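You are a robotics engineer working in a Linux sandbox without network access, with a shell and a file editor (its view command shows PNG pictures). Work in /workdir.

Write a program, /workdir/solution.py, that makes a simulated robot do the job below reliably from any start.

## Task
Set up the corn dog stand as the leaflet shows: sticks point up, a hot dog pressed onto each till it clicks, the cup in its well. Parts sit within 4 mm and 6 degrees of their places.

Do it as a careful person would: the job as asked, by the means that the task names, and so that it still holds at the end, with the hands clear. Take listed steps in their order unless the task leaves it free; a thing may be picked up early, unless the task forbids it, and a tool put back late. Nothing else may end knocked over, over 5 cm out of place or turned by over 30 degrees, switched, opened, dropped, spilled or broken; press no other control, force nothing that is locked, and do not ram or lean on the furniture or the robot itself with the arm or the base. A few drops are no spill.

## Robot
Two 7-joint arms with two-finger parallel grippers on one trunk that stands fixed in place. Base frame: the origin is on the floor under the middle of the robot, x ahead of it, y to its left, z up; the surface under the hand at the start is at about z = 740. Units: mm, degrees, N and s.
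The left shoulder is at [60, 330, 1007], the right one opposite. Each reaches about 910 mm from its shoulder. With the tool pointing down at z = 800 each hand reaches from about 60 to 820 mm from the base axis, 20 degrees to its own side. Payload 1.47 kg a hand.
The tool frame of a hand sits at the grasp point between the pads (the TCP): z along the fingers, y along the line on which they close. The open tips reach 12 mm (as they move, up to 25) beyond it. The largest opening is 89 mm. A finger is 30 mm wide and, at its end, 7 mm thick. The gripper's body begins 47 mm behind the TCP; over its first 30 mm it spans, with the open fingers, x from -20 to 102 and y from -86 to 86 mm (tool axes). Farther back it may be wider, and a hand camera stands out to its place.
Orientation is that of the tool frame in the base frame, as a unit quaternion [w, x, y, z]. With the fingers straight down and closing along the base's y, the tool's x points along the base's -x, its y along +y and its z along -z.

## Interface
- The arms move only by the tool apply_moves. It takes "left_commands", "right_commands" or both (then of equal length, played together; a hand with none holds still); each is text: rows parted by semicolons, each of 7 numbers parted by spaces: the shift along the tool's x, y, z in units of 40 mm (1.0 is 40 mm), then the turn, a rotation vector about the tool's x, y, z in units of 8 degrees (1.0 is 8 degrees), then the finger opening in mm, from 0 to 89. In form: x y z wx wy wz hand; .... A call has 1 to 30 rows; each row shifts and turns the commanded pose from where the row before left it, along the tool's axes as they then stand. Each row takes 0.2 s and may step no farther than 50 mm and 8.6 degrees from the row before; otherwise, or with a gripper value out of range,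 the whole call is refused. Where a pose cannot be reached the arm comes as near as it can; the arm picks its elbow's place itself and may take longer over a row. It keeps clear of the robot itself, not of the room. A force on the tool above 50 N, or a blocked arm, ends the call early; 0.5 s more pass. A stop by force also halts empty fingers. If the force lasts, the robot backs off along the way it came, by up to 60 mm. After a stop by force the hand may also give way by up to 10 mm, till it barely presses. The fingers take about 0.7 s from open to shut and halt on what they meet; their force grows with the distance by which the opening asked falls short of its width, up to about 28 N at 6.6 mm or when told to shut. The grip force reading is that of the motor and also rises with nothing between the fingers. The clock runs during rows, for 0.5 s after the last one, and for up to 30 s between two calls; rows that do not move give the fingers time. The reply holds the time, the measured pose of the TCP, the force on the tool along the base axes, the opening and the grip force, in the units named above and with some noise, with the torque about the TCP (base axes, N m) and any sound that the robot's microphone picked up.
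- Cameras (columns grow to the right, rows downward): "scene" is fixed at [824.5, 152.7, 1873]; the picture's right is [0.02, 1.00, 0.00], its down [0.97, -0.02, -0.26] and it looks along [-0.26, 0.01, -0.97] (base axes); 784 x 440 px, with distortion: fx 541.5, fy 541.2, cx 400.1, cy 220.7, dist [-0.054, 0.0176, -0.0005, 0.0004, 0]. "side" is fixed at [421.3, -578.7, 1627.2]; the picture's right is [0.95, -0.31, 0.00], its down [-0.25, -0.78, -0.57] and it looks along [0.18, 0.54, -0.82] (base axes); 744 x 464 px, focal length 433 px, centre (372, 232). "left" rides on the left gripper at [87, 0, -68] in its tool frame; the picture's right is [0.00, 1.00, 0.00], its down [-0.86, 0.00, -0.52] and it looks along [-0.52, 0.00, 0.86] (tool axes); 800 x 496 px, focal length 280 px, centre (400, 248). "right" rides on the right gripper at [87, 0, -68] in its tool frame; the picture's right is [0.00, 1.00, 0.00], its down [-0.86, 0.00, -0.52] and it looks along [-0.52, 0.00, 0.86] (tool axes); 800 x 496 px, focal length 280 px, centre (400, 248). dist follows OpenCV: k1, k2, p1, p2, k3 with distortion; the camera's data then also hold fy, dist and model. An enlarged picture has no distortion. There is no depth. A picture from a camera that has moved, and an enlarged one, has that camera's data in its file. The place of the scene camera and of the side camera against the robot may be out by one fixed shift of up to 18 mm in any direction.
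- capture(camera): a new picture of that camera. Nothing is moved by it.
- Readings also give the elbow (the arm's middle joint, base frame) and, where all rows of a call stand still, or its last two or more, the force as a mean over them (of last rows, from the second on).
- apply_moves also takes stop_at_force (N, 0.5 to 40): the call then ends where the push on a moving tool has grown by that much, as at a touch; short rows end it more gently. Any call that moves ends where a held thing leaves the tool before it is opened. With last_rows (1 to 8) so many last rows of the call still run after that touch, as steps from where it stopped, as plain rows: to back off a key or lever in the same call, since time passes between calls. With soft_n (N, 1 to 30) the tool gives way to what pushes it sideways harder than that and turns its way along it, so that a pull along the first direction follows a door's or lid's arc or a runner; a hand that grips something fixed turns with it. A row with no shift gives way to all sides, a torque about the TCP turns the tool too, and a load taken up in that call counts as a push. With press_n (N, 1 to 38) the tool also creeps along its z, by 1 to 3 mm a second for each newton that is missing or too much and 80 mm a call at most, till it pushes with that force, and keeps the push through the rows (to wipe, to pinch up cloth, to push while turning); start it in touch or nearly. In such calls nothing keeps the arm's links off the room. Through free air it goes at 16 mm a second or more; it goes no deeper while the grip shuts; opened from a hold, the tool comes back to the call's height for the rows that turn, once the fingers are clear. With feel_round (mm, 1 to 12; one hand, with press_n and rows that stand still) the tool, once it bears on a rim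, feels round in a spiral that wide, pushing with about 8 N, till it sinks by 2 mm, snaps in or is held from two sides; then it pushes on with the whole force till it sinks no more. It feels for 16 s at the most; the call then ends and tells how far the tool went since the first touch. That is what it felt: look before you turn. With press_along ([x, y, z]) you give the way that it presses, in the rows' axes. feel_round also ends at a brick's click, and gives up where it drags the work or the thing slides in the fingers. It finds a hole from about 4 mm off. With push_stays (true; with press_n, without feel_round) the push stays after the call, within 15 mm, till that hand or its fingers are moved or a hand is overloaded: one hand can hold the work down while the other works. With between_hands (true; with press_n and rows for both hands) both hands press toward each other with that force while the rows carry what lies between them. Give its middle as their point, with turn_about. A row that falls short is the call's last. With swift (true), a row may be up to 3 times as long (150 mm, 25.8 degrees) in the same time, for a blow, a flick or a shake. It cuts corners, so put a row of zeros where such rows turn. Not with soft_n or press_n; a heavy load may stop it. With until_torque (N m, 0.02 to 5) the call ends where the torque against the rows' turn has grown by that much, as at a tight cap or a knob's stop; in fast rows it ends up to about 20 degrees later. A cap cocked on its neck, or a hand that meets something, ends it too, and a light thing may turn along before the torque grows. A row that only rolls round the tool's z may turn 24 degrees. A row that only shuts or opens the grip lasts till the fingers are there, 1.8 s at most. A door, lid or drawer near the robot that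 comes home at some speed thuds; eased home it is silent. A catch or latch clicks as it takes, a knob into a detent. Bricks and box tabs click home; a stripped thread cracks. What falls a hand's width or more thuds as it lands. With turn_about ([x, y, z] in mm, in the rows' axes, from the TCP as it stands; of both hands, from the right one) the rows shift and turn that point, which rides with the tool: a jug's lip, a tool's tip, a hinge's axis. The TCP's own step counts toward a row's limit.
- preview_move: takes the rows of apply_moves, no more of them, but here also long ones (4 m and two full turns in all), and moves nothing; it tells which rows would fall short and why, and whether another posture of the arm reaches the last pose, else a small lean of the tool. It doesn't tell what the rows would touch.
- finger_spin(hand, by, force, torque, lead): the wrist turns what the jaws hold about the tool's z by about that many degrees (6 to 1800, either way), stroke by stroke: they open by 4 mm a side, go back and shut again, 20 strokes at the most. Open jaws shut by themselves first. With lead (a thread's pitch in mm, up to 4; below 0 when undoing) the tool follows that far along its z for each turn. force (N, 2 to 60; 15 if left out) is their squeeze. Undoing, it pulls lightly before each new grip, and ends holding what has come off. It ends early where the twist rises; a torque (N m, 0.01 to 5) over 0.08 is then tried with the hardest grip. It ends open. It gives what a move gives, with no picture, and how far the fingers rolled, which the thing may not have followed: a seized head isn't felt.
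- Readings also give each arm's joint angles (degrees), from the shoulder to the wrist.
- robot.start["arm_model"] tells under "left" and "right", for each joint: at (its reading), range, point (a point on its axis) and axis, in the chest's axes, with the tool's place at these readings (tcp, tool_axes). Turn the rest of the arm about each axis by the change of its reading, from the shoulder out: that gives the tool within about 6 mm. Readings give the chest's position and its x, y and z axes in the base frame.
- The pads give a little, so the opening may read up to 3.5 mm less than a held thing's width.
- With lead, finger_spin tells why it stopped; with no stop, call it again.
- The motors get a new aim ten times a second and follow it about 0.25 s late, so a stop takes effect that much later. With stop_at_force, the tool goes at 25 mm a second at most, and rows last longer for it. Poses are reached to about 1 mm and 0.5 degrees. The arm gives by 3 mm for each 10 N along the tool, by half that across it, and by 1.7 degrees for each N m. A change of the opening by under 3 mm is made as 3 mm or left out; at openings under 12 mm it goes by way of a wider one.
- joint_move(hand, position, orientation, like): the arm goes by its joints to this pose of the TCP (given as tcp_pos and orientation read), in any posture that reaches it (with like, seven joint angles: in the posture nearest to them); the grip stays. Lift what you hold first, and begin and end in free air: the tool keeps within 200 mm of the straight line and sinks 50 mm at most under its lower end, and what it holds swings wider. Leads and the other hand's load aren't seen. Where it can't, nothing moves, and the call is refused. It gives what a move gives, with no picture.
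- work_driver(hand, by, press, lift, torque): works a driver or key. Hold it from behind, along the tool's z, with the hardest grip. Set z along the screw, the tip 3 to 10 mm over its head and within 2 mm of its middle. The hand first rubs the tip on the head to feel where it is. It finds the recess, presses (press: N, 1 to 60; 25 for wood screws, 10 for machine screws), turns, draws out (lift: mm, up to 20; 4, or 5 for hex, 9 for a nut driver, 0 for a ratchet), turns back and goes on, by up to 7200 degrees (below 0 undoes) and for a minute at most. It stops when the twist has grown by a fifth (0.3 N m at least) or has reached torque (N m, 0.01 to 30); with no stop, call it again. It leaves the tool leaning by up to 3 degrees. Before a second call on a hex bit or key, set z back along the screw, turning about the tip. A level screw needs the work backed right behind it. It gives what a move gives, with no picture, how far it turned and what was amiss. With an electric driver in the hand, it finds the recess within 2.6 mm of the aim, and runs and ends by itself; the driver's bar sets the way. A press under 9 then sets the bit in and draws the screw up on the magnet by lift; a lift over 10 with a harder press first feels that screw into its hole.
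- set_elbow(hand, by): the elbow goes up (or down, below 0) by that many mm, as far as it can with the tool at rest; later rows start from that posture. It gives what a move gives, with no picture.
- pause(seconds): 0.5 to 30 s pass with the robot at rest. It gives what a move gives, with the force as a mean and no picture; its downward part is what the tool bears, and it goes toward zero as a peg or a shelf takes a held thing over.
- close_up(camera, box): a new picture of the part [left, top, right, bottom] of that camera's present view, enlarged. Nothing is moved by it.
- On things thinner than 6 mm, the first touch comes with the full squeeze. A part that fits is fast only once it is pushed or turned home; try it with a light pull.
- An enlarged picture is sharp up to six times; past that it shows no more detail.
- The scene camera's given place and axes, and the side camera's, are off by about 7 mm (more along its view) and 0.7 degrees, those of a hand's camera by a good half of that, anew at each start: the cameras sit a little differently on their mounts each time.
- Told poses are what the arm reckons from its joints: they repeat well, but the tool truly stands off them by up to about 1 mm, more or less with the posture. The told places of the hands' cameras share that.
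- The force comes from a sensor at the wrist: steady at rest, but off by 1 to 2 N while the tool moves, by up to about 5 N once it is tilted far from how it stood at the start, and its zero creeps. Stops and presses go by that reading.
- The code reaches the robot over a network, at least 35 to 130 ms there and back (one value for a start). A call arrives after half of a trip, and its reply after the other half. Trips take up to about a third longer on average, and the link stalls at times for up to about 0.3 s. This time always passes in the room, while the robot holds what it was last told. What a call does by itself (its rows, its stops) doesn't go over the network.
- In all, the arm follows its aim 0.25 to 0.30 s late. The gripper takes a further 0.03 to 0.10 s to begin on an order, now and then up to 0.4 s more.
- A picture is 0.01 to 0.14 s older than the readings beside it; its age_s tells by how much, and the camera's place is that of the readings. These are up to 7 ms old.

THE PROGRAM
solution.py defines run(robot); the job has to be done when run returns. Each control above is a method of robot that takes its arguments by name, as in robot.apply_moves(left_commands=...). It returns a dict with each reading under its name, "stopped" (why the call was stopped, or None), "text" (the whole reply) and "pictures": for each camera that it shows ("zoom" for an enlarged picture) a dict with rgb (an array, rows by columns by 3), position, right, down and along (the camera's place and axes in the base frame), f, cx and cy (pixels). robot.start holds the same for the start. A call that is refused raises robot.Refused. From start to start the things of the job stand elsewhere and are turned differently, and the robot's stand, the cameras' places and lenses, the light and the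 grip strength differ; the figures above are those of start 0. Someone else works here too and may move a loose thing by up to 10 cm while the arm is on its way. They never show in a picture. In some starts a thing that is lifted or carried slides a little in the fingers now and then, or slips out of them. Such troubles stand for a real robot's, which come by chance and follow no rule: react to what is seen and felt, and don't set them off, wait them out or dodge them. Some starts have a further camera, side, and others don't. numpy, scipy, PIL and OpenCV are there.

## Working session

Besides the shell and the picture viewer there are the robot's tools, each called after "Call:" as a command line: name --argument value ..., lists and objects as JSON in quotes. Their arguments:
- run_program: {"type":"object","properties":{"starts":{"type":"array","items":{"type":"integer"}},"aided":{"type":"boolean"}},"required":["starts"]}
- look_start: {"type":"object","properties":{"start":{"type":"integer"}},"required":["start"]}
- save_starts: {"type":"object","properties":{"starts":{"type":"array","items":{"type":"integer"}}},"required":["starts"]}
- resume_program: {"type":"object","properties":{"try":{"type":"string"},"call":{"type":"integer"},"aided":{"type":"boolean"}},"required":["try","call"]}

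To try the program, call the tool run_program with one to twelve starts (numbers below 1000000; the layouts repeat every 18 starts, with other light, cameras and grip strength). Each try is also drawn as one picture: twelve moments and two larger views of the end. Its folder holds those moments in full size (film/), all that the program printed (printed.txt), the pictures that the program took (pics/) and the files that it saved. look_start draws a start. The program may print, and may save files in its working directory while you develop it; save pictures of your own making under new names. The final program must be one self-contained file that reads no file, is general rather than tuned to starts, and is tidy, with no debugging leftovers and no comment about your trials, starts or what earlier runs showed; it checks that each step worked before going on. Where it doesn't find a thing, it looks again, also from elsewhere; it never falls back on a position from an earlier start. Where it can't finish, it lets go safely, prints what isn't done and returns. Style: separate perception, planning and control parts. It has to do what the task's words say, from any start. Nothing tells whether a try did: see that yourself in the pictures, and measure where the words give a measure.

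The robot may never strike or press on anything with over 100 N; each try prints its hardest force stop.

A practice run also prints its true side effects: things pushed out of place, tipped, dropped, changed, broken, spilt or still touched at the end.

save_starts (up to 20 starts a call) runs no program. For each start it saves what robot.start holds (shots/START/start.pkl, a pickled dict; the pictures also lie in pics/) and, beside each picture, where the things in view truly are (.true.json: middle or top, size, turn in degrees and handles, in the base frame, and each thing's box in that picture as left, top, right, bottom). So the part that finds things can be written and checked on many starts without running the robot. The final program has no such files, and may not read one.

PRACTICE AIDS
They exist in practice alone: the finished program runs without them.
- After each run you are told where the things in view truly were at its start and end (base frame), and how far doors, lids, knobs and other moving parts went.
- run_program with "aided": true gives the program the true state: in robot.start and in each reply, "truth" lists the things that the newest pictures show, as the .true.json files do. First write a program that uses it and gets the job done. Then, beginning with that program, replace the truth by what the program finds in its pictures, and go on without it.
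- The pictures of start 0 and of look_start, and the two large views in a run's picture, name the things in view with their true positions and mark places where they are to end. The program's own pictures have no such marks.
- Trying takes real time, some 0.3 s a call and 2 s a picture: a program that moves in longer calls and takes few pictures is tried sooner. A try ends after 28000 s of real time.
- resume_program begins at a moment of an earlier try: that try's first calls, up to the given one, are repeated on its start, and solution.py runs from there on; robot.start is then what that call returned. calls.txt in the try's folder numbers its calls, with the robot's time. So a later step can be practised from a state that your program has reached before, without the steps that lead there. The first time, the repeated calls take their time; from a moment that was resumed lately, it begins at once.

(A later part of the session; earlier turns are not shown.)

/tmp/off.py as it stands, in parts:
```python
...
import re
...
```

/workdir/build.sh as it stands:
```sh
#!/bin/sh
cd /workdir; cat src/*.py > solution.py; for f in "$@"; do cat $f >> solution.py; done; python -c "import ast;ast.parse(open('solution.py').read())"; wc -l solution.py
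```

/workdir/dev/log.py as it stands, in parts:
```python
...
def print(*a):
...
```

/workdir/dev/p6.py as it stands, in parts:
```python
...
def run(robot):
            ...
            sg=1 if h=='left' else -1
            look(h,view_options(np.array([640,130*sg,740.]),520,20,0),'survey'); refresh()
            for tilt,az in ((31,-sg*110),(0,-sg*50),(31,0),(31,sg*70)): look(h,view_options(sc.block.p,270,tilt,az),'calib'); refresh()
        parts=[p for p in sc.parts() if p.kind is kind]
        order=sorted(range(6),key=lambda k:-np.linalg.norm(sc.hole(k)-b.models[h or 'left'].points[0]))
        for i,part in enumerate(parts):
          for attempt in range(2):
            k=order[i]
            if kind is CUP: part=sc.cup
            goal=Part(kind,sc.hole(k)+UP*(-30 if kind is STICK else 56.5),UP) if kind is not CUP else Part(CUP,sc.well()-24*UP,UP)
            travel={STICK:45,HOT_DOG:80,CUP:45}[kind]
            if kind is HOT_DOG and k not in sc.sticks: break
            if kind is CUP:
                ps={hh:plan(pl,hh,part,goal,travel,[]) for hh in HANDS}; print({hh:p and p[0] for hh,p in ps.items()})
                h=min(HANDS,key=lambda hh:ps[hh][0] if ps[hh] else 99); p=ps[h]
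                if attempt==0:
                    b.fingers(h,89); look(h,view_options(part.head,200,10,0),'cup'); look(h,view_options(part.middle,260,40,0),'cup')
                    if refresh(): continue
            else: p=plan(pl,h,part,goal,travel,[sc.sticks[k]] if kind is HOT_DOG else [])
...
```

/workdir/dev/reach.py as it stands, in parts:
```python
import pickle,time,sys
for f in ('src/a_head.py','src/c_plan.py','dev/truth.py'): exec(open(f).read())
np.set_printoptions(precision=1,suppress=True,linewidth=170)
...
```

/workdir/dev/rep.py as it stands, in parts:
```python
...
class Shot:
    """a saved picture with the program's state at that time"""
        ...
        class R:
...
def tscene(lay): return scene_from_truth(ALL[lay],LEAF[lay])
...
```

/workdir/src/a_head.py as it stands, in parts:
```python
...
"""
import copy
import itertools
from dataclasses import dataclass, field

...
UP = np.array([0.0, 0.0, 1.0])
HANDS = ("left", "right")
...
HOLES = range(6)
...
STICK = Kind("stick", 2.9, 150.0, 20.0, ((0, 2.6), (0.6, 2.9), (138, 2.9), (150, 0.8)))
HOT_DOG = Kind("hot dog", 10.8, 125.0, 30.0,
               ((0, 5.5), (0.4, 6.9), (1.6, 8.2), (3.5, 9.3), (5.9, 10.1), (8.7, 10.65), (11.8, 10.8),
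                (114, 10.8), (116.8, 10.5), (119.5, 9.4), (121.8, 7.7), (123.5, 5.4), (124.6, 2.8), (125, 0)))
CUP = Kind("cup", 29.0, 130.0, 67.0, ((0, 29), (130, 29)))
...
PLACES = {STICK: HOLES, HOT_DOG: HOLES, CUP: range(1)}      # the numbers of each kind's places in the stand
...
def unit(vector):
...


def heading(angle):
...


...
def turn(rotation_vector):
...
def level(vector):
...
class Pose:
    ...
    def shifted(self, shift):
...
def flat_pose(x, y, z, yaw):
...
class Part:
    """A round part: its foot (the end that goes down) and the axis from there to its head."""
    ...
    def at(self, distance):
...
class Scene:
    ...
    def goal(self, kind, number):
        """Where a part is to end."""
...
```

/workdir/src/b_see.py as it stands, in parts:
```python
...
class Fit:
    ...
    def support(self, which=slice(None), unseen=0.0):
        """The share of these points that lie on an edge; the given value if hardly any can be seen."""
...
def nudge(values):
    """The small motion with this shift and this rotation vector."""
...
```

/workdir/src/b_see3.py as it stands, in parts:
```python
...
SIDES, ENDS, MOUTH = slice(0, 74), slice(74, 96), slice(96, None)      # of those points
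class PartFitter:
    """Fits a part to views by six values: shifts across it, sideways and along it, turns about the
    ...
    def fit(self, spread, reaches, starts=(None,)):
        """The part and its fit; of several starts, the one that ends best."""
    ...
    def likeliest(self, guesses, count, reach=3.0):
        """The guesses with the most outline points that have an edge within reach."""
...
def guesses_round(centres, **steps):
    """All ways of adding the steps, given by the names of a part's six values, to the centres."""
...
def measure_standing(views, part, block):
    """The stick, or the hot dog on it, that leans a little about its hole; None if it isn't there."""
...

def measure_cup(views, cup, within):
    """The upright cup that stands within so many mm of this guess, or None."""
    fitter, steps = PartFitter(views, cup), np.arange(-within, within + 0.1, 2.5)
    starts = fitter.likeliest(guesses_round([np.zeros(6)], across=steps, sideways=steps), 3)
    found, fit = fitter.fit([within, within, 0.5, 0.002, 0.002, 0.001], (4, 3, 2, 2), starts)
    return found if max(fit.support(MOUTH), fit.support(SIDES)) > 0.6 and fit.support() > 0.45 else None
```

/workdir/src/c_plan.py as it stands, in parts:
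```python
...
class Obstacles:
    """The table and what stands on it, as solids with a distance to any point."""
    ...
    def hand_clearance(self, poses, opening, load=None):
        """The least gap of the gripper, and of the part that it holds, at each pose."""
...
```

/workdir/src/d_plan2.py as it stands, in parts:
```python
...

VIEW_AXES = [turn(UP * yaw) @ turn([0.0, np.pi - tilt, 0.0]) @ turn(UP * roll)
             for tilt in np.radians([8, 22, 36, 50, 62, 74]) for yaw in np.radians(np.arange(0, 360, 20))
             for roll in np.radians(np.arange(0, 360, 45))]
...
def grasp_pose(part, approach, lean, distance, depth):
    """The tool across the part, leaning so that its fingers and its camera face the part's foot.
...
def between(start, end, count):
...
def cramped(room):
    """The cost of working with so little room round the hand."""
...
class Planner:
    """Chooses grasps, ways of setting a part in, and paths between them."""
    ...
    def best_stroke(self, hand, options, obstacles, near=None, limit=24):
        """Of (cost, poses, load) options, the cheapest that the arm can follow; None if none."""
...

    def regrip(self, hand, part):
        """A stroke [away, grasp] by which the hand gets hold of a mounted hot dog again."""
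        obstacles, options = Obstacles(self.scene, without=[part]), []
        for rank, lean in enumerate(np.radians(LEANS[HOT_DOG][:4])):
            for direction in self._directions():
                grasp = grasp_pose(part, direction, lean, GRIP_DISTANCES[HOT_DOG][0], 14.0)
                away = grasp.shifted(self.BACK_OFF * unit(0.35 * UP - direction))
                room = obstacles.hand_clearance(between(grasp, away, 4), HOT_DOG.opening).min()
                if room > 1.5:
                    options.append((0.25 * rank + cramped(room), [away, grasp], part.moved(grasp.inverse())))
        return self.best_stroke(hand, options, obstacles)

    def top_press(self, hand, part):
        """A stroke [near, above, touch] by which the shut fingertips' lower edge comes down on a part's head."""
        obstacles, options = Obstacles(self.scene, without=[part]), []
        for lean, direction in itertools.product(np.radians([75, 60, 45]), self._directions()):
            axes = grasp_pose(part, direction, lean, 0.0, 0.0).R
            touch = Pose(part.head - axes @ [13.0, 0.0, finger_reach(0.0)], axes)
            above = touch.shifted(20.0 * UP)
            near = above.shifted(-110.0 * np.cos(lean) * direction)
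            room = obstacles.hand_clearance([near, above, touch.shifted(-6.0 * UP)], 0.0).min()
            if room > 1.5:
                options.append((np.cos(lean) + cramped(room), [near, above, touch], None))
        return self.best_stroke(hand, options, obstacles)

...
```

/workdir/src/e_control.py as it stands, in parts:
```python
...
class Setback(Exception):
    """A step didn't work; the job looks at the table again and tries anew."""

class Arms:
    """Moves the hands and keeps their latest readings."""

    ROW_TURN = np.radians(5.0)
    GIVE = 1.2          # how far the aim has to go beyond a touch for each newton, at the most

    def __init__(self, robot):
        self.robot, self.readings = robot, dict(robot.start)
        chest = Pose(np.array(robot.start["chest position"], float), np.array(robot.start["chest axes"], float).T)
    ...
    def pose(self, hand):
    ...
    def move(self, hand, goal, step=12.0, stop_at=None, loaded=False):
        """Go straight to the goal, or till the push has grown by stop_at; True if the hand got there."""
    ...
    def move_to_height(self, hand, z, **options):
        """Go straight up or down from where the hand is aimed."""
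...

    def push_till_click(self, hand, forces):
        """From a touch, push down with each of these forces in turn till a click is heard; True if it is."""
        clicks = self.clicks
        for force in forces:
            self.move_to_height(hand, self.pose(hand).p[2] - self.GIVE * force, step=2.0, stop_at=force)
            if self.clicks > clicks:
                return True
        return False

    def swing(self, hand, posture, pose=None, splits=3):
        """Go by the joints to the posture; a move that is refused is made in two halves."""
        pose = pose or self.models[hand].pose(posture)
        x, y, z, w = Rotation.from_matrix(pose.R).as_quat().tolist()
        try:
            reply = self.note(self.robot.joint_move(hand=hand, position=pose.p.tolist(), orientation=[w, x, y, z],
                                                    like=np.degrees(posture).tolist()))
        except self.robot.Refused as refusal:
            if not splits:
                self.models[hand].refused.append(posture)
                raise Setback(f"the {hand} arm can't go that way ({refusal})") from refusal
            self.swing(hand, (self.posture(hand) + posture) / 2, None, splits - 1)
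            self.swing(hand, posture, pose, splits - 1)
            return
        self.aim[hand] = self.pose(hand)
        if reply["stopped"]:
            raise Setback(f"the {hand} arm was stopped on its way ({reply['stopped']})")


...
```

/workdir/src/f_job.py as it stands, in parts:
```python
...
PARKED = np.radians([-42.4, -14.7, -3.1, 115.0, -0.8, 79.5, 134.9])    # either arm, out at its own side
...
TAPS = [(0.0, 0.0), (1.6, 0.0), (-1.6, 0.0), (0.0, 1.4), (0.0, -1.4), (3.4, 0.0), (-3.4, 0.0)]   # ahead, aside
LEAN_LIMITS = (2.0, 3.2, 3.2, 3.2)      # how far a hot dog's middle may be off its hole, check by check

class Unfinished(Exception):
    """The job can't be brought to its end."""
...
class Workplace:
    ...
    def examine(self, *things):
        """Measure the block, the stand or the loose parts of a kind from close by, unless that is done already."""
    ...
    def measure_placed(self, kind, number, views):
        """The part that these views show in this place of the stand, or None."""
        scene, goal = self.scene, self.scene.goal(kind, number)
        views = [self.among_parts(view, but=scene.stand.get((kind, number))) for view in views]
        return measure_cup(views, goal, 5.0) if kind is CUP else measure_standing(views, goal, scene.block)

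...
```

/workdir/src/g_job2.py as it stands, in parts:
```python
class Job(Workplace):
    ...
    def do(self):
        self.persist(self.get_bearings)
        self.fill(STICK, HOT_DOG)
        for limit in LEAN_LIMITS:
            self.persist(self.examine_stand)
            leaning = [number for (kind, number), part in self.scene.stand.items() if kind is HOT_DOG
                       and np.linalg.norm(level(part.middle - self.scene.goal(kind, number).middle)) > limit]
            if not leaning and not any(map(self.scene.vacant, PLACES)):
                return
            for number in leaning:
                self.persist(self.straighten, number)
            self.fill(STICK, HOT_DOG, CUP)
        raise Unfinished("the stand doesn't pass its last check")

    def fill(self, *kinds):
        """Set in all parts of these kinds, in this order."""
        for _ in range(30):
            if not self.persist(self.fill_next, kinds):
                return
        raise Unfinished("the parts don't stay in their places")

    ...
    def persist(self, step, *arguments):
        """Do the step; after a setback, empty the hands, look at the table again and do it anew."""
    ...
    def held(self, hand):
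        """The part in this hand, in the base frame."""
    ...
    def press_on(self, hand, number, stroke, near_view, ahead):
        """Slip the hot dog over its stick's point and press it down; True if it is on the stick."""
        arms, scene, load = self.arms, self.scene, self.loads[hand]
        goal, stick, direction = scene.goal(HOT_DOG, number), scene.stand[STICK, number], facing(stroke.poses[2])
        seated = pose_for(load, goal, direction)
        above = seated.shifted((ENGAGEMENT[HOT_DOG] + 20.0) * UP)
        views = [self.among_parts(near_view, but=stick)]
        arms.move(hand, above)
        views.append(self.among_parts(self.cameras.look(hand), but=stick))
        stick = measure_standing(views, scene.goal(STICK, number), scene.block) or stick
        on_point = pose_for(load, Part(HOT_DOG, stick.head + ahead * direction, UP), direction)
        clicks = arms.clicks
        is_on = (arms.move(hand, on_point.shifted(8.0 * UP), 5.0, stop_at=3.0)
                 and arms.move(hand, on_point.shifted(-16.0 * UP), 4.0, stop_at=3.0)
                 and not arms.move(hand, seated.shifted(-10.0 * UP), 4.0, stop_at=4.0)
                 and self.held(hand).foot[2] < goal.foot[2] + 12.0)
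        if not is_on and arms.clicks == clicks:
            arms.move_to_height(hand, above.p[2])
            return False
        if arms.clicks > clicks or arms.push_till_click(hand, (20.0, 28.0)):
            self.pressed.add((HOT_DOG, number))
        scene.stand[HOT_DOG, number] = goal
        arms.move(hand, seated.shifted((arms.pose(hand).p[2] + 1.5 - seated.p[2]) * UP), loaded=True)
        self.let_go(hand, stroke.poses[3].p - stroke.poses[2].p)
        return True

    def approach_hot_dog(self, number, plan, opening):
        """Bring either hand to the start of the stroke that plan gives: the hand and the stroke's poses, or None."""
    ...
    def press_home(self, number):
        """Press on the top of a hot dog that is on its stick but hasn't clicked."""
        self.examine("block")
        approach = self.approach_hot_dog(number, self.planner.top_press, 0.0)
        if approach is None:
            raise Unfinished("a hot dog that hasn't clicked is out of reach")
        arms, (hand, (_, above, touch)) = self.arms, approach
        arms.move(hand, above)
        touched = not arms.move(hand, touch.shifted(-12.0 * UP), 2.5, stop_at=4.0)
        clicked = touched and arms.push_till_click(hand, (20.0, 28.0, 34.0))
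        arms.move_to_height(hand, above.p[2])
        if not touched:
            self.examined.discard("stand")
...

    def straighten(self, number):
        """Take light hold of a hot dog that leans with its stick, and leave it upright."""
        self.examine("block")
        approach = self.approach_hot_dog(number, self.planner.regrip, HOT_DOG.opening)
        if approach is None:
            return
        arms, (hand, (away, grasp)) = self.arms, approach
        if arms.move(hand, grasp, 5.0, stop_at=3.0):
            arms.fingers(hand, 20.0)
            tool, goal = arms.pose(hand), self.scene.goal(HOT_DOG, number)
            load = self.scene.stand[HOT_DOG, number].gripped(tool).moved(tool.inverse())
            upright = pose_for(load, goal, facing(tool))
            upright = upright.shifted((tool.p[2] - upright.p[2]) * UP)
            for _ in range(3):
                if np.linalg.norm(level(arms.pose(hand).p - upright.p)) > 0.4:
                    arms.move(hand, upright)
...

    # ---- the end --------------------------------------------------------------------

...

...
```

```bash
cd /workdir && cat > dev/ed.py <<'E'
def sub(p,a,b,n=1):
    p='/workdir/src/'+p if '/' not in p else p
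    s=open(p).read(); assert s.count(a)>=1,(p,a); open(p,'w').write(s.replace(a,b) if n==0 else s.replace(a,b,n))
def span(p,a,b,new):
    p='/workdir/src/'+p if '/' not in p else p
    s=open(p).read(); i=s.index(a); j=s.index(b,i); open(p,'w').write(s[:i]+new+s[j:])
E
python - <<'E'
exec(open('dev/ed.py').read())
span('b_see3.py','def measure_cup','    starts = fitter.likeliest(guesses_round([np.zeros(6)], across=steps','''def measure_cup(views, cup, within, floor=-np.inf):
    """The upright cup that stands within so many mm of this guess, or None."""
    fitter, steps = PartFitter(views, cup, floor=floor), np.arange(-within, within + 0.1, 2.5)
''')
sub('b_see3.py','''    return found if max(fit.support(MOUTH), fit.support(SIDES)) > 0.6 and fit.support() > 0.45 else None''',
'''    plain = min(fit.support(MOUTH, unseen=1.0), fit.support(SIDES, unseen=1.0)) > 0.55
    return found if plain and fit.matched.sum() >= 30 else None''')
sub('f_job.py','''        return measure_cup(views, goal, 5.0) if kind is CUP else measure_standing(views, goal, scene.block)''',
'''        if kind is CUP:
            return measure_cup(views, goal, 5.0, floor=scene.block.p[2] + 1.0)
        return measure_standing(views, goal, scene.block)''')
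sub('a_head.py','import copy\n','import copy\nimport enum\n')
sub('e_control.py','''class Arms:''','''Push = enum.Enum("Push", "CLICKED RESISTED MET_NOTHING")


class Arms:''')
span('e_control.py','    def push_till_click','    def swing','''    def push_till_click(self, hand, forces):
        """From a touch, push down with each of these forces in turn till a click is heard."""
        clicks = self.clicks
        for force in forces:
            went_on = self.move_to_height(hand, self.pose(hand).p[2] - self.GIVE * force, step=2.0, stop_at=force)
            if self.clicks > clicks:
                return Push.CLICKED
            if went_on and self.readings[f"{hand}_force"][2] < 5.0:
                return Push.MET_NOTHING
        return Push.RESISTED

''')
span('g_job2.py','        clicks = arms.clicks\n        is_on','        scene.stand[HOT_DOG, number] = goal\n        arms.move(hand, seated','''        clicks = arms.clicks
        is_down = (arms.move(hand, on_point.shifted(8.0 * UP), 5.0, stop_at=3.0)
                   and arms.move(hand, on_point.shifted(-16.0 * UP), 4.0, stop_at=3.0)
                   and not arms.move(hand, seated.shifted(-10.0 * UP), 4.0, stop_at=4.0)
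                   and self.held(hand).foot[2] < goal.foot[2] + 12.0)
        push = (Push.CLICKED if arms.clicks > clicks
                else arms.push_till_click(hand, (20.0, 28.0)) if is_down else Push.MET_NOTHING)
        if push is Push.MET_NOTHING:
            arms.move_to_height(hand, above.p[2])
            return False
        if push is Push.CLICKED:
            self.pressed.add((HOT_DOG, number))
''')
span('g_job2.py','        clicked = touched and','        self.pressed.add((HOT_DOG, number))\n\n    def straighten','''        push = arms.push_till_click(hand, (20.0, 28.0, 34.0)) if touched else Push.MET_NOTHING
        arms.move_to_height(hand, above.p[2])
        if push is Push.MET_NOTHING:
            self.examined.discard("stand")
            raise Setback("the fingers didn't come down on the hot dog")
        if push is Push.RESISTED:
            print("A hot dog is pressed down as hard as is safe, but no click was heard.")
''')
span('g_job2.py','    def straighten','    # ---- the end','''    def straighten(self, number):
        """Ease a hot dog that leans with its stick back upright with one finger."""
        self.examine("block")
        approach = self.approach_hot_dog(number, self.planner.nudge, NUDGE_OPENING)
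        if approach is None:
            return
        arms, (hand, (away, beside, pushed)) = self.arms, approach
        arms.move(hand, away)
        if arms.move(hand, beside, 6.0, stop_at=3.0):
            arms.move(hand, pushed, 0.6)
            arms.move(hand, pushed.shifted(3.0 * unit(beside.p - pushed.p)), 1.0)
            self.scene.stand[HOT_DOG, number] = self.scene.goal(HOT_DOG, number)
        arms.move(hand, arms.pose(hand).shifted(away.p - beside.p))

''')
span('d_plan2.py','    def regrip','    def top_press','''    def nudge(self, hand, part):
        """A stroke [away, beside, pushed] by which an open finger pushes a leaning hot dog upright."""
        obstacles, options = Obstacles(self.scene, without=[part]), []
        upright = min((self.scene.goal(HOT_DOG, n) for n in HOLES), key=part.distance_to)
        for lean, way, skew, roll, height in itertools.product(
                np.radians([40, 55, 70, 85]), (1, -1), np.radians([0, -12, 12, -24, 24]), (0.0, np.pi), (104, 85)):
            offset = level(part.at(height) - upright.at(height))
            direction = turn(UP * (way * np.pi / 2 + skew)) @ unit(offset)
            centred = grasp_pose(upright, direction, lean, height, 12.0) @ flat_pose(0.0, 0.0, 0.0, roll)
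            beside = centred.shifted(offset)
            pushed = centred.shifted(-(NUDGE_OPENING / 2 - HOT_DOG.radius + 0.5) * unit(offset))
            away = beside.shifted(-self.BACK_OFF * beside.R[:, 2])
            room = obstacles.hand_clearance([*between(beside, away, 4), pushed], NUDGE_OPENING).min()
            if room > 1.5:
                options.append((10.0 * skew ** 2 + cramped(room), [away, beside, pushed], None))
        return self.best_stroke(hand, options, obstacles)

''')
sub('d_plan2.py','''
VIEW_AXES =''','''NUDGE_OPENING = 30.0

VIEW_AXES =''')
span('g_job2.py','        self.fill(STICK, HOT_DOG)\n','    def fill(','''        for limit in LEAN_LIMITS:
            self.fill(STICK, HOT_DOG, CUP)
            self.persist(self.examine_stand)
            leaning = [number for (kind, number), part in self.scene.stand.items() if kind is HOT_DOG
                       and np.linalg.norm(level(part.middle - self.scene.goal(kind, number).middle)) > limit]
            if not leaning and not any(map(self.scene.vacant, PLACES)):
                return
            for number in leaning:
                self.persist(self.straighten, number)
        raise Unfinished("the stand doesn't pass its last check")

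''')
sub('f_job.py','LEAN_LIMITS = (2.0, 3.2, 3.2, 3.2) ','LEAN_LIMITS = (3.0, 3.2, 3.2, 100)')
E
cat > /tmp/a.py <<'E'
exec(open('/workdir/dev/rep.py').read())
s=Shot('013_start1',2); M=s.arms.models; rng=np.random.default_rng(0)
for lay in map(int,sys.argv[1:]):
    sc=tscene(lay); Q={h:PARKED for h in HANDS}; pl=Planner(sc,M,Q.get); t0=time.time(); o=[]
    sc.loose=[]; sc.stand={(K,k):sc.goal(K,k) for K in PLACES for k in PLACES[K]}
    for n in HOLES:
        g=sc.goal(HOT_DOG,n); d=heading(rng.uniform(0,7)); sc.stand[HOT_DOG,n]=Part(HOT_DOG,g.foot+2.7*d,unit(UP+.04*d))
    for n in HOLES:
        st=pl.nudge('right',sc.stand[HOT_DOG,n]) ; o.append('%.1f'%st.cost if st else 'L' if pl.nudge('left',sc.stand[HOT_DOG,n]) else 'NONE')
    print(lay,*o,'%.0f'%(time.time()-t0),flush=True)
E
export OMP_NUM_THREADS=1; (python /tmp/a.py 0 1 2 3 4 5 6 7 8 > /tmp/o1 2>&1 & python /tmp/a.py 9 10 11 12 13 14 15 16 17 > /tmp/o2 2>&1; wait); cat /tmp/o1 /tmp/o2; grep -n "def nudge" src/*.py
```

```text
0 0.5 0.7 1.0 L NONE NONE 3
1 3.0 NONE L L 5.4 1.4 3
2 1.0 NONE 1.0 0.8 NONE 3.3 2
3 0.5 0.6 1.5 1.8 1.0 5.0 2
4 1.0 1.2 2.3 L 1.9 4.9 2
5 0.8 NONE 2.1 0.4 0.9 1.7 2
6 0.1 0.5 0.6 0.9 1.7 4.1 2
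7 1.0 2.0 1.5 5.0 1.2 0.9 2
8 2.5 0.7 1.8 NONE 0.5 0.8 2
9 1.1 0.3 4.2 4.5 1.0 4.9 2
10 0.1 1.5 1.5 1.1 NONE NONE 2
11 0.0 1.1 2.6 3.8 0.6 1.3 2
12 1.0 0.8 0.9 NONE 3.4 1.2 2
13 L 1.0 1.9 0.9 1.2 NONE 3
14 8.5 1.1 1.0 1.3 1.4 3.4 2
15 0.9 0.4 0.8 0.9 7.1 0.8 2
16 0.9 1.1 0.8 0.7 NONE NONE 2
17 0.7 0.3 1.3 6.4 0.4 0.9 2
src/b_see.py:259:def nudge(values):
src/d_plan2.py:181:    def nudge(self, hand, part):
```

```bash
cd /workdir && ./build.sh dev/log.py
```

```text
2359 solution.py
```

Call:
run_program --starts '[37,38,41,42,44,45,46,48]' --aided true

```text
start 37: the program ran to its end; ended at 904 s after 524 calls; force stops 0; side effects: none; picture: runs/016_start37/film.png
truly, at the start (base frame, mm): skewer block middle [721.0, 38.0, 758.0], turned -73.0 degrees; pointed stick middle [593.0, 342.0, 761.0], turned 178.0 degrees; pointed stick middle [636.0, 340.0, 761.0], turned 178.0 degrees; pointed stick middle [679.0, 339.0, 761.0], turned 178.0 degrees; pointed stick middle [722.0, 337.0, 761.0], turned 178.0 degrees; pointed stick middle [765.0, 336.0, 761.0], turned 178.0 degrees; pointed stick middle [808.0, 334.0, 761.0], turned 178.0 degrees; dipping cup middle [511.0, -111.0, 805.0], turned -170.0 degrees; hot dog middle [573.0, -246.0, 760.0], turned -176.0 degrees; hot dog middle [616.0, -245.0, 760.0], turned -176.0 degrees; hot dog middle [659.0, -244.0, 760.0], turned -176.0 degrees; hot dog middle [702.0, -243.0, 760.0], turned -176.0 degrees; hot dog middle [745.0, -242.0, 760.0], turned -176.0 degrees; hot dog middle [788.0, -241.0, 760.0], turned -176.0 degrees; ribbed board middle [681.0, -243.0, 750.0], turned -89.0 degrees
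truly, at the end (base frame, mm): skewer block middle [721.0, 38.0, 758.0], turned -73.0 degrees; pointed stick middle [744.0, -32.0, 821.0], turned -76.0 degrees; pointed stick middle [730.0, 8.0, 821.0], turned -68.0 degrees; pointed stick middle [715.0, 55.0, 821.0], turned -57.0 degrees; pointed stick middle [701.0, 98.0, 821.0], turned -92.0 degrees; pointed stick middle [688.0, 144.0, 821.0], turned -80.0 degrees; pointed stick middle [677.0, 188.0, 821.0], turned -99.0 degrees; dipping cup middle [761.0, -94.0, 817.0], turned -154.0 degrees; hot dog middle [678.0, 190.0, 895.0], turned 28.0 degrees; hot dog middle [687.0, 147.0, 895.0], turned 16.0 degrees; hot dog middle [699.0, 97.0, 895.0], turned 16.0 degrees; hot dog middle [714.0, 55.0, 895.0], turned 17.0 degrees; hot dog middle [730.0, 5.0, 895.0], turned 16.0 degrees; hot dog middle [746.0, -30.0, 895.0], turned 5.0 degrees; muffin middle [525.0, -830.0, 756.0], turned -40.0 degrees
408 Setback: the hot dog doesn't go in.
435 stand [4.7 5.1 4.1] 8
677 stand [4.9 5.  4.5 4.6 4.6 4.9] 13
789 stand [3.  4.4 1.3 2.8 4.5 5.3] 13
846 stand [4.2 2.5 2.2 4.7 2.5 3.8] 13
899 stand [4.5 5.  3.1 1.8 5.3 5.4] 13
899 The stand is set up.

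start 38: the program ran to its end; ended at 532 s after 292 calls; force stops 0; side effects: none; picture: runs/016_start38/film.png
truly, at the start (base frame, mm): skewer block middle [531.0, -86.0, 758.0], turned 1.0 degrees; pointed stick middle [415.0, 245.0, 761.0], turned 180.0 degrees; pointed stick middle [458.0, 245.0, 761.0], turned 180.0 degrees; pointed stick middle [501.0, 245.0, 761.0], turned 180.0 degrees; pointed stick middle [544.0, 245.0, 761.0], turned 180.0 degrees; pointed stick middle [587.0, 245.0, 761.0], turned 180.0 degrees; pointed stick middle [630.0, 244.0, 761.0], turned 180.0 degrees; dipping cup middle [705.0, -294.0, 805.0], turned -167.0 degrees; hot dog middle [368.0, -350.0, 760.0], turned -179.0 degrees; hot dog middle [411.0, -351.0, 760.0], turned -179.0 degrees; hot dog middle [454.0, -352.0, 760.0], turned -179.0 degrees; hot dog middle [497.0, -353.0, 760.0], turned -179.0 degrees; hot dog middle [540.0, -354.0, 760.0], turned -179.0 degrees; hot dog middle [583.0, -355.0, 760.0], turned -179.0 degrees; stick rest middle [523.0, 245.0, 751.0], turned -90.0 degrees; ribbed board middle [476.0, -353.0, 750.0], turned -91.0 degrees
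truly, at the end (base frame, mm): skewer block middle [531.0, -86.0, 758.0], turned 1.0 degrees; pointed stick middle [608.0, -84.0, 821.0], turned -90.0 degrees; pointed stick middle [560.0, -87.0, 821.0], turned -40.0 degrees; pointed stick middle [514.0, -88.0, 821.0], turned -50.0 degrees; pointed stick middle [468.0, -89.0, 821.0], turned -39.0 degrees; pointed stick middle [423.0, -88.0, 821.0], turned -20.0 degrees; pointed stick middle [375.0, -89.0, 821.0], turned -89.0 degrees; dipping cup middle [705.0, -294.0, 805.0], turned -167.0 degrees; hot dog middle [571.0, -108.0, 786.0], turned 161.0 degrees; hot dog middle [610.0, -83.0, 895.0], turned 67.0 degrees; hot dog middle [560.0, -90.0, 895.0], turned 64.0 degrees; hot dog middle [514.0, -90.0, 895.0], turned 80.0 degrees; hot dog middle [468.0, -92.0, 895.0], turned -69.0 degrees; hot dog middle [425.0, -87.0, 895.0], turned -67.0 degrees; muffin middle [375.0, -880.0, 756.0], turned -40.0 degrees; muffin middle [460.0, -870.0, 756.0], turned 10.0 degrees
268 Setback: the right arm was stopped on its way (stopped (right hand): the held thing left the tool; the command
532 Not finished: neither hand can take a hot dog. Not set in: 0 stick(s), 1 hot dog(s), 1 cup(s); not pressed hom

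start 41: the program ran to its end; ended at 751 s after 458 calls; force stops 0; side effects: none; picture: runs/016_start41/film.png
truly, at the start (base frame, mm): skewer block middle [547.0, 85.0, 758.0], turned 173.0 degrees; pointed stick middle [456.0, 338.0, 761.0], turned -171.0 degrees; pointed stick middle [498.0, 345.0, 761.0], turned -171.0 degrees; pointed stick middle [541.0, 352.0, 761.0], turned -171.0 degrees; pointed stick middle [583.0, 358.0, 761.0], turned -171.0 degrees; pointed stick middle [626.0, 365.0, 761.0], turned -171.0 degrees; pointed stick middle [668.0, 372.0, 761.0], turned -171.0 degrees; dipping cup middle [627.0, -75.0, 805.0], turned 99.0 degrees; hot dog middle [418.0, -212.0, 760.0], turned 160.0 degrees; hot dog middle [458.0, -229.0, 760.0], turned 160.0 degrees; hot dog middle [498.0, -245.0, 760.0], turned 160.0 degrees; hot dog middle [538.0, -262.0, 760.0], turned 160.0 degrees; hot dog middle [577.0, -278.0, 760.0], turned 160.0 degrees; hot dog middle [617.0, -295.0, 760.0], turned 160.0 degrees; stick rest middle [562.0, 355.0, 751.0], turned -81.0 degrees; ribbed board middle [518.0, -254.0, 750.0], turned -113.0 degrees
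truly, at the end (base frame, mm): skewer block middle [547.0, 85.0, 758.0], turned 173.0 degrees; pointed stick middle [701.0, 69.0, 821.0], turned -75.0 degrees; pointed stick middle [656.0, 74.0, 821.0], turned -85.0 degrees; pointed stick middle [610.0, 76.0, 821.0], turned -74.0 degrees; pointed stick middle [562.0, 83.0, 821.0], turned -80.0 degrees; pointed stick middle [518.0, 87.0, 821.0], turned -77.0 degrees; pointed stick middle [470.0, 93.0, 821.0], turned -75.0 degrees; dipping cup middle [410.0, 101.0, 817.0], turned 123.0 degrees; hot dog middle [700.0, 71.0, 895.0], turned 16.0 degrees; hot dog middle [656.0, 77.0, 895.0], turned 51.0 degrees; hot dog middle [610.0, 76.0, 895.0], turned 63.0 degrees; hot dog middle [560.0, 84.0, 895.0], turned 52.0 degrees; hot dog middle [518.0, 85.0, 895.0], turned 74.0 degrees; hot dog middle [468.0, 92.0, 895.0], turned 24.0 degrees; muffin middle [425.0, -780.0, 756.0], turned -40.0 degrees; muffin middle [510.0, -770.0, 756.0], turned 10.0 degrees
476 stand [3.9 5.5 5.6 4.4 5.1 4.8] 13
571 stand [4.6 4.8 4.6 4.5 4.  4.1] 13
671 stand [5.1 4.8 3.2 4.6 4.4 2.8] 13
746 stand [5.1 4.4 2.2 4.2 3.9 4.8] 13
746 The stand is set up.

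start 42: the program ran to its end; ended at 664 s after 398 calls; force stops 0; side effects: none; picture: runs/016_start42/film.png
truly, at the start (base frame, mm): skewer block middle [507.0, -48.0, 758.0], turned -83.0 degrees; pointed stick middle [545.0, 266.0, 761.0], turned 171.0 degrees; pointed stick middle [588.0, 259.0, 761.0], turned 171.0 degrees; pointed stick middle [630.0, 252.0, 761.0], turned 171.0 degrees; pointed stick middle [673.0, 245.0, 761.0], turned 171.0 degrees; pointed stick middle [715.0, 239.0, 761.0], turned 171.0 degrees; pointed stick middle [758.0, 232.0, 761.0], turned 171.0 degrees; dipping cup middle [716.0, -59.0, 805.0], turned 109.0 degrees; hot dog middle [449.0, -406.0, 760.0], turned -175.0 degrees; hot dog middle [492.0, -404.0, 760.0], turned -175.0 degrees; hot dog middle [535.0, -403.0, 760.0], turned -175.0 degrees; hot dog middle [578.0, -401.0, 760.0], turned -175.0 degrees; hot dog middle [620.0, -399.0, 760.0], turned -175.0 degrees; hot dog middle [663.0, -397.0, 760.0], turned -175.0 degrees; ribbed board middle [556.0, -402.0, 750.0], turned -88.0 degrees
truly, at the end (base frame, mm): skewer block middle [507.0, -48.0, 758.0], turned -83.0 degrees; pointed stick middle [516.0, -120.0, 821.0], turned -104.0 degrees; pointed stick middle [512.0, -76.0, 821.0], turned -113.0 degrees; pointed stick middle [507.0, -29.0, 821.0], turned -125.0 degrees; pointed stick middle [500.0, 17.0, 821.0], turned -129.0 degrees; pointed stick middle [493.0, 62.0, 821.0], turned -143.0 degrees; pointed stick middle [489.0, 104.0, 821.0], turned -143.0 degrees; dipping cup middle [524.0, -184.0, 817.0], turned 125.0 degrees; hot dog middle [489.0, 102.0, 895.0], turned 68.0 degrees; hot dog middle [492.0, 64.0, 895.0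], turned 17.0 degrees; hot dog middle [499.0, 20.0, 895.0], turned 6.0 degrees; hot dog middle [509.0, -27.0, 895.0], turned 67.0 degrees; hot dog middle [513.0, -75.0, 895.0], turned -1.0 degrees; hot dog middle [515.0, -118.0, 895.0], turned 115.0 degrees; ribbed board middle [555.0, -402.0, 750.0], turned -88.0 degrees
473 stand [4.9 5.  4.5 4.7 4.  1.4] 13
554 stand [4.7 4.7 4.3 3.7 1.5 4.9] 13
618 stand [4.8 3.1 4.6 4.1 4.4 3. ] 13
660 stand [4.7 4.7 4.6 4.6 3.3 4.2] 13
660 The stand is set up.

start 44: the program ran to its end; ended at 554 s after 353 calls; force stops 0; side effects: none; picture: runs/016_start44/film.png
truly, at the start (base frame, mm): skewer block middle [518.0, 67.0, 758.0], turned -93.0 degrees; pointed stick middle [366.0, 457.0, 761.0], turned 149.0 degrees; pointed stick middle [403.0, 435.0, 761.0], turned 149.0 degrees; pointed stick middle [440.0, 413.0, 761.0], turned 149.0 degrees; pointed stick middle [476.0, 391.0, 761.0], turned 149.0 degrees; pointed stick middle [513.0, 369.0, 761.0], turned 149.0 degrees; pointed stick middle [550.0, 346.0, 761.0], turned 149.0 degrees; dipping cup middle [372.0, -84.0, 805.0], turned -100.0 degrees; hot dog middle [484.0, -295.0, 760.0], turned -159.0 degrees; hot dog middle [525.0, -281.0, 760.0], turned -159.0 degrees; hot dog middle [566.0, -268.0, 760.0], turned -159.0 degrees; hot dog middle [607.0, -254.0, 760.0], turned -159.0 degrees; hot dog middle [648.0, -241.0, 760.0], turned -159.0 degrees; hot dog middle [689.0, -227.0, 760.0], turned -159.0 degrees; stick rest middle [458.0, 402.0, 751.0], turned -121.0 degrees; ribbed board middle [586.0, -261.0, 750.0], turned -72.0 degrees
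truly, at the end (base frame, mm): skewer block middle [519.0, 67.0, 758.0], turned -93.0 degrees; pointed stick middle [516.0, -9.0, 821.0], turned -38.0 degrees; pointed stick middle [519.0, 38.0, 821.0], turned -59.0 degrees; pointed stick middle [518.0, 82.0, 821.0], turned -53.0 degrees; pointed stick middle [523.0, 178.0, 821.0], turned -101.0 degrees; pointed stick middle [523.0, 222.0, 821.0], turned -91.0 degrees; dipping cup middle [672.0, -29.0, 805.0], turned -9.0 degrees; hot dog middle [521.0, 223.0, 895.0], turned 48.0 degrees; hot dog middle [522.0, 181.0, 895.0], turned 17.0 degrees; hot dog middle [519.0, 126.0, 895.0], turned 20.0 degrees; hot dog middle [517.0, 80.0, 895.0], turned -3.0 degrees; hot dog middle [522.0, 38.0, 895.0], turned 7.0 degrees; hot dog middle [518.0, -11.0, 895.0], turned 7.0 degrees; muffin middle [375.0, -780.0, 756.0], turned -40.0 degrees; muffin middle [460.0, -770.0, 756.0], turned 10.0 degrees; muffin middle [545.0, -780.0, 756.0], turned 60.0 degrees
218 stand [] 4
513 Setback: the left arm can't go that way (it found no way there; nothing moved).
518 Setback: the right arm can't go that way (it found no way there; nothing moved).
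518 Setback: the right arm can't go that way (it found no way there; nothing moved).
522 Setback: the right arm can't go that way (it found no way there; nothing moved).
522 Setback: the right arm can't go that way (it found no way there; nothing moved).
536 Setback: the right arm finds no clear way.
536 Not finished: a step failed again and again. Not set in: 0 stick(s), 0 hot dog(s), 1 cup(s); not pressed home:

start 45: the program ran to its end; ended at 829 s after 474 calls; force stops 0; side effects: none; picture: runs/016_start45/film.png
truly, at the start (base frame, mm): skewer block middle [620.0, -51.0, 758.0], turned 33.0 degrees; pointed stick middle [510.0, 199.0, 761.0], turned -158.0 degrees; pointed stick middle [550.0, 215.0, 761.0], turned -158.0 degrees; pointed stick middle [590.0, 231.0, 761.0], turned -158.0 degrees; pointed stick middle [630.0, 248.0, 761.0], turned -158.0 degrees; pointed stick middle [670.0, 264.0, 761.0], turned -158.0 degrees; pointed stick middle [709.0, 280.0, 761.0], turned -158.0 degrees; dipping cup middle [795.0, -381.0, 805.0], turned -39.0 degrees; hot dog middle [474.0, -402.0, 760.0], turned -165.0 degrees; hot dog middle [516.0, -392.0, 760.0], turned -165.0 degrees; hot dog middle [558.0, -383.0, 760.0], turned -165.0 degrees; hot dog middle [600.0, -373.0, 760.0], turned -165.0 degrees; hot dog middle [642.0, -364.0, 760.0], turned -165.0 degrees; hot dog middle [684.0, -355.0, 760.0], turned -165.0 degrees; ribbed board middle [579.0, -378.0, 750.0], turned -77.0 degrees; stick rest middle [610.0, 240.0, 751.0], turned -68.0 degrees
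truly, at the end (base frame, mm): skewer block middle [620.0, -51.0, 758.0], turned 33.0 degrees; pointed stick middle [685.0, -10.0, 821.0], turned -79.0 degrees; pointed stick middle [646.0, -37.0, 821.0], turned -33.0 degrees; pointed stick middle [605.0, -62.0, 821.0], turned -38.0 degrees; pointed stick middle [565.0, -87.0, 821.0], turned -35.0 degrees; pointed stick middle [528.0, -109.0, 821.0], turned -50.0 degrees; pointed stick middle [491.0, -135.0, 821.0], turned -56.0 degrees; dipping cup middle [735.0, 23.0, 817.0], turned 29.0 degrees; hot dog middle [688.0, -10.0, 895.0], turned -30.0 degrees; hot dog middle [648.0, -39.0, 895.0], turned -20.0 degrees; hot dog middle [604.0, -65.0, 895.0], turned -7.0 degrees; hot dog middle [563.0, -88.0, 895.0], turned -15.0 degrees; hot dog middle [528.0, -108.0, 895.0], turned -49.0 degrees; hot dog middle [492.0, -137.0, 895.0], turned -41.0 degrees
594 stand [4.3 6.2 6.  5.3 4.9 5. ] 13
683 stand [2.7 2.8 4.9 4.5 4.9 5.3] 13
743 stand [4.3 5.7 3.3 4.6 2.6 4.9] 13
822 stand [3.1 1.9 5.  4.9 4.6 4.8] 13
822 The stand is set up.

start 46: the program ran to its end; ended at 714 s after 425 calls; force stops 0; side effects: none; picture: runs/016_start46/film.png
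truly, at the start (base frame, mm): skewer block middle [495.0, 134.0, 758.0], turned -13.0 degrees; pointed stick middle [417.0, 421.0, 761.0], turned -176.0 degrees; pointed stick middle [460.0, 424.0, 761.0], turned -176.0 degrees; pointed stick middle [502.0, 428.0, 761.0], turned -176.0 degrees; pointed stick middle [545.0, 431.0, 761.0], turned -176.0 degrees; pointed stick middle [588.0, 434.0, 761.0], turned -176.0 degrees; pointed stick middle [631.0, 437.0, 761.0], turned -176.0 degrees; dipping cup middle [701.0, -282.0, 805.0], turned -106.0 degrees; hot dog middle [391.0, -258.0, 760.0], turned -170.0 degrees; hot dog middle [433.0, -252.0, 760.0], turned -170.0 degrees; hot dog middle [476.0, -247.0, 760.0], turned -170.0 degrees; hot dog middle [519.0, -241.0, 760.0], turned -170.0 degrees; hot dog middle [561.0, -236.0, 760.0], turned -170.0 degrees; hot dog middle [604.0, -231.0, 760.0], turned -170.0 degrees; ribbed board middle [497.0, -244.0, 750.0], turned -83.0 degrees; stick rest middle [524.0, 429.0, 751.0], turned -86.0 degrees
truly, at the end (base frame, mm): skewer block middle [495.0, 134.0, 758.0], turned -13.0 degrees; pointed stick middle [566.0, 115.0, 821.0], turned -96.0 degrees; pointed stick middle [522.0, 129.0, 821.0], turned -84.0 degrees; pointed stick middle [476.0, 138.0, 821.0], turned -87.0 degrees; pointed stick middle [432.0, 148.0, 821.0], turned -95.0 degrees; pointed stick middle [391.0, 159.0, 821.0], turned 69.0 degrees; pointed stick middle [346.0, 168.0, 821.0], turned 69.0 degrees; dipping cup middle [629.0, 103.0, 817.0], turned 51.0 degrees; hot dog middle [564.0, 113.0, 895.0], turned 64.0 degrees; hot dog middle [520.0, 131.0, 895.0], turned 76.0 degrees; hot dog middle [474.0, 139.0, 895.0], turned 76.0 degrees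; hot dog middle [429.0, 147.0, 895.0], turned 24.0 degrees; hot dog middle [394.0, 159.0, 895.0], turned 9.0 degrees; hot dog middle [348.0, 167.0, 895.0], turned -3.0 degrees; muffin middle [375.0, -780.0, 756.0], turned -40.0 degrees; muffin middle [460.0, -770.0, 756.0], turned 10.0 degrees
465 stand [5.1 4.1 4.8 4.7 4.9 5. ] 13
559 stand [1.8 4.4 4.2 4.3 4.  4.6] 13
641 stand [5.6 2.4 4.4 4.4 5.  2.8] 13
710 stand [4.3 5.1 4.4 4.6 4.  5.2] 13
710 The stand is set up.

start 48: the program ran to its end; ended at 850 s after 496 calls; force stops 0; side effects: none; picture: runs/016_start48/film.png
truly, at the start (base frame, mm): skewer block middle [496.0, 46.0, 758.0], turned 54.0 degrees; pointed stick middle [370.0, 393.0, 761.0], turned 172.0 degrees; pointed stick middle [413.0, 387.0, 761.0], turned 172.0 degrees; pointed stick middle [455.0, 381.0, 761.0], turned 172.0 degrees; pointed stick middle [498.0, 374.0, 761.0], turned 172.0 degrees; pointed stick middle [541.0, 368.0, 761.0], turned 172.0 degrees; pointed stick middle [583.0, 362.0, 761.0], turned 172.0 degrees; dipping cup middle [688.0, 74.0, 805.0], turned 1.0 degrees; hot dog middle [379.0, -222.0, 760.0], turned 156.0 degrees; hot dog middle [417.0, -242.0, 760.0], turned 156.0 degrees; hot dog middle [455.0, -261.0, 760.0], turned 156.0 degrees; hot dog middle [494.0, -280.0, 760.0], turned 156.0 degrees; hot dog middle [532.0, -300.0, 760.0], turned 156.0 degrees; hot dog middle [571.0, -319.0, 760.0], turned 156.0 degrees; stick rest middle [477.0, 378.0, 751.0], turned -98.0 degrees; ribbed board middle [475.0, -271.0, 750.0], turned -117.0 degrees
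truly, at the end (base frame, mm): skewer block middle [496.0, 46.0, 758.0], turned 54.0 degrees; pointed stick middle [403.0, -80.0, 821.0], turned -110.0 degrees; pointed stick middle [539.0, 109.0, 821.0], turned 66.0 degrees; pointed stick middle [431.0, -44.0, 821.0], turned -96.0 degrees; pointed stick middle [514.0, 71.0, 821.0], turned 4.0 degrees; pointed stick middle [457.0, -5.0, 821.0], turned -53.0 degrees; pointed stick middle [487.0, 33.0, 821.0], turned -58.0 degrees; dipping cup middle [576.0, 158.0, 817.0], turned -35.0 degrees; hot dog middle [538.0, 111.0, 895.0], turned 19.0 degrees; hot dog middle [516.0, 73.0, 895.0], turned 3.0 degrees; hot dog middle [490.0, 35.0, 895.0], turned -8.0 degrees; hot dog middle [456.0, -5.0, 895.0], turned 13.0 degrees; hot dog middle [429.0, -44.0, 895.0], turned 70.0 degrees; hot dog middle [401.0, -81.0, 895.0], turned -26.0 degrees; muffin middle [375.0, -830.0, 756.0], turned -40.0 degrees; muffin middle [460.0, -820.0, 756.0], turned 10.0 degrees
166 Setback: the stick can't be set in as it is held.
634 stand [2.9 4.9 4.9 5.  4.7 4.7] 13
708 stand [4.1 3.1 4.7 4.2 4.2 4.7] 13
785 stand [2.7 4.3 4.4 5.2 4.8 4.8] 13
842 stand [4.7 2.7 3.1 5.  4.8 4.6] 13
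842 The stand is set up.
```

```bash
cd /workdir; python /tmp/off.py 016_start41 | tail -28; python /tmp/off.py 016_start46 | tail -28 | head -18
```

```text
071_take            454  -4.2  -3.3|  3.6   2.2|  4.1   0.9|  0.2  -6.1| -1.6   3.3|  3.0   1.5
072_bring_near      460  -4.2  -3.3|  3.6   2.2|  4.1   0.9|  0.2  -6.1| -1.6   3.3|  3.0   1.5
073_confirm         468  -4.2  -3.3|  3.6   2.2|  4.1   0.9|  0.2  -6.1| -1.6   3.3|  3.0   1.5
074_examine_stand   472  -4.2  -3.3|  3.6   2.2|  4.1   0.9|  0.2  -6.1| -1.6   3.3|  3.0   1.5
075_examine_stand   476  -4.2  -3.3|  3.6   2.2|  4.1   0.9|  0.2  -6.1| -1.6   3.3|  3.0   1.5
076_approach_hot_d  483  -4.2  -3.3|  3.6   2.2|  4.1   0.9|  0.2  -6.1| -1.6   3.3|  3.0   1.5
077_approach_hot_d  497  -1.0  -4.9|  3.6   2.2|  4.1   0.9|  0.2  -6.1| -0.6   3.5|  3.0   1.5
078_approach_hot_d  512  -1.0  -4.9|  1.3  -4.1|  4.1   0.9|  0.2  -6.1| -0.6   3.5|  4.0   1.6
079_approach_hot_d  526  -1.0  -4.9|  2.3  -3.9| -0.2   2.4|  0.2  -6.1| -0.6   3.5|  4.0   1.6
080_approach_hot_d  538  -1.0  -4.9|  3.3  -3.8|  0.7   3.5|  2.7  -1.7| -0.6   3.5|  4.0   1.6
081_approach_hot_d  551  -1.0  -4.9|  3.3  -3.8|  0.8   2.5|  2.8  -2.7|  2.0  -1.3|  4.0   1.6
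082_examine_stand   567  -1.0  -4.9|  3.3  -3.8|  1.8   2.6|  2.9  -3.7|  2.6   1.8|  2.6  -3.6
083_examine_stand   571  -1.0  -4.9|  3.3  -3.8|  1.8   2.6|  2.9  -3.7|  2.6   1.8|  2.6  -3.6
084_approach_hot_d  580  -1.0  -4.9|  3.3  -3.8|  1.8   2.6|  2.9  -3.7|  2.6   1.8|  2.6  -3.6
085_approach_hot_d  594  -4.2  -3.3|  3.3  -3.8|  2.9   1.7|  3.1  -4.7|  2.6   1.8|  2.6  -3.6
086_approach_hot_d  608  -4.1  -4.3| -0.7  -4.3|  3.9   1.9|  3.1  -4.7|  2.6   1.8|  2.6  -3.6
087_approach_hot_d  623  -4.2  -3.3| -0.6  -5.3|  1.7  -4.5|  3.1  -4.7|  3.6   2.0|  2.7  -4.6
088_approach_hot_d  636  -4.2  -3.3|  0.4  -5.2|  2.8  -5.3| -2.0  -4.3|  3.6   2.0|  2.7  -4.6
089_approach_hot_d  650  -4.2  -3.3|  0.4  -5.2|  2.8  -5.3| -1.9  -5.3|  2.1  -2.3|  2.7  -4.6
090_examine_stand   666  -5.2  -3.4| -0.4  -6.3|  2.8  -5.3| -1.9  -5.3|  4.7   1.1|  0.9   2.2
091_examine_stand   671  -5.2  -3.4| -0.4  -6.3|  2.8  -5.3| -1.9  -5.3|  4.7   1.1|  0.9   2.2
092_approach_hot_d  676  -5.2  -3.4| -0.4  -6.3|  2.8  -5.3| -1.9  -5.3|  4.7   1.1|  0.9   2.2
093_approach_hot_d  690   0.0  -4.8| -0.4  -6.3|  2.8  -5.3| -0.9  -5.2|  3.7   1.0|  0.9   2.2
094_approach_hot_d  704   0.2  -5.8|  0.1  -2.2|  1.8  -5.4|  0.2  -6.1|  3.6   2.0|  1.8   3.3
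095_approach_hot_d  717   0.2  -5.8| -0.4  -6.3| -1.9   0.1|  0.2  -6.1|  3.6   2.0|  1.9   2.3
096_approach_hot_d  729   0.2  -5.8| -0.4  -6.3| -0.9   0.3|  3.6  -0.6|  3.6   2.0|  2.9   2.4
097_examine_stand   743   1.2  -5.7| -0.4  -6.3| -0.9   0.3|  3.7  -1.6| -0.5   2.5|  4.0   1.6
098_examine_stand   746   1.2  -5.7| -0.4  -6.3| -0.9   0.3|  3.7  -1.6| -0.5   2.5|  4.0   1.6
065_press_on        414      -     |  2.3   3.0|  2.2   4.3|  1.3  -4.8|  1.4  -4.5|  1.5   5.0
066_take            432   4.4   2.1|  3.3   3.2|  2.2   4.3|  0.4  -5.1|  1.4  -4.5|  1.5   5.0
067_take            437   4.4   2.1|  3.3   3.2|  2.2   4.3|  0.4  -5.1|  1.4  -4.5|  1.5   5.0
068_bring_near      446   4.4   2.1|  3.3   3.2|  2.2   4.3|  0.4  -5.1|  1.4  -4.5|  1.5   5.0
069_confirm         454   5.3   2.3|  3.3   3.2|  2.2   4.3|  0.4  -5.1|  1.4  -4.5|  1.5   5.0
070_examine_stand   462   5.3   2.3|  3.3   3.2|  2.2   4.3|  0.4  -5.1|  1.4  -4.5|  1.5   5.0
071_examine_stand   465   5.3   2.3|  3.3   3.2|  2.2   4.3|  0.4  -5.1|  1.4  -4.5|  1.5   5.0
072_approach_hot_d  475   5.3   2.3|  3.3   3.2|  2.2   4.3|  0.4  -5.1|  1.4  -4.5|  1.5   5.0
073_approach_hot_d  488   5.3   2.3|  3.3   3.2|  1.9   5.2|  0.4  -5.1|  1.4  -4.5|  3.6   0.4
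074_approach_hot_d  500   5.3   2.3|  4.2   3.4|  1.9   5.2|  0.4  -5.1| -1.4  -1.1|  4.5   0.6
075_approach_hot_d  513   5.3   2.3|  4.5   2.4|  1.9   5.2| -2.5  -1.6| -1.9  -3.2|  4.5   0.6
076_approach_hot_d  525   5.3   2.3|  5.4   2.7| -2.5   2.2| -2.0  -3.6| -1.9  -3.2|  4.5   0.6
077_approach_hot_d  538   5.3   2.3|  3.6  -2.9| -1.7   3.4| -2.0  -3.6| -1.9  -3.2|  4.5   0.6
078_examine_stand   557  -1.0  -1.2|  3.6  -2.9| -2.7   3.1| -3.0  -3.8| -1.9  -3.2|  4.5   0.6
079_examine_stand   559  -1.0  -1.2|  3.6  -2.9| -2.7   3.1| -3.0  -3.8| -1.9  -3.2|  4.5   0.6
080_approach_hot_d  567  -1.0  -1.2|  3.6  -2.9| -2.7   3.1| -3.0  -3.8| -1.9  -3.2|  4.5   0.6
081_approach_hot_d  582  -0.8  -2.2|  3.6  -2.9| -2.7   3.1| -3.0  -3.8| -2.9  -3.5| -0.1  -1.5
082_approach_hot_d  594  -0.8  -2.2|  3.6  -2.9| -2.7   3.1| -3.0  -3.8| -2.6  -0.3| -0.1  -1.5
```

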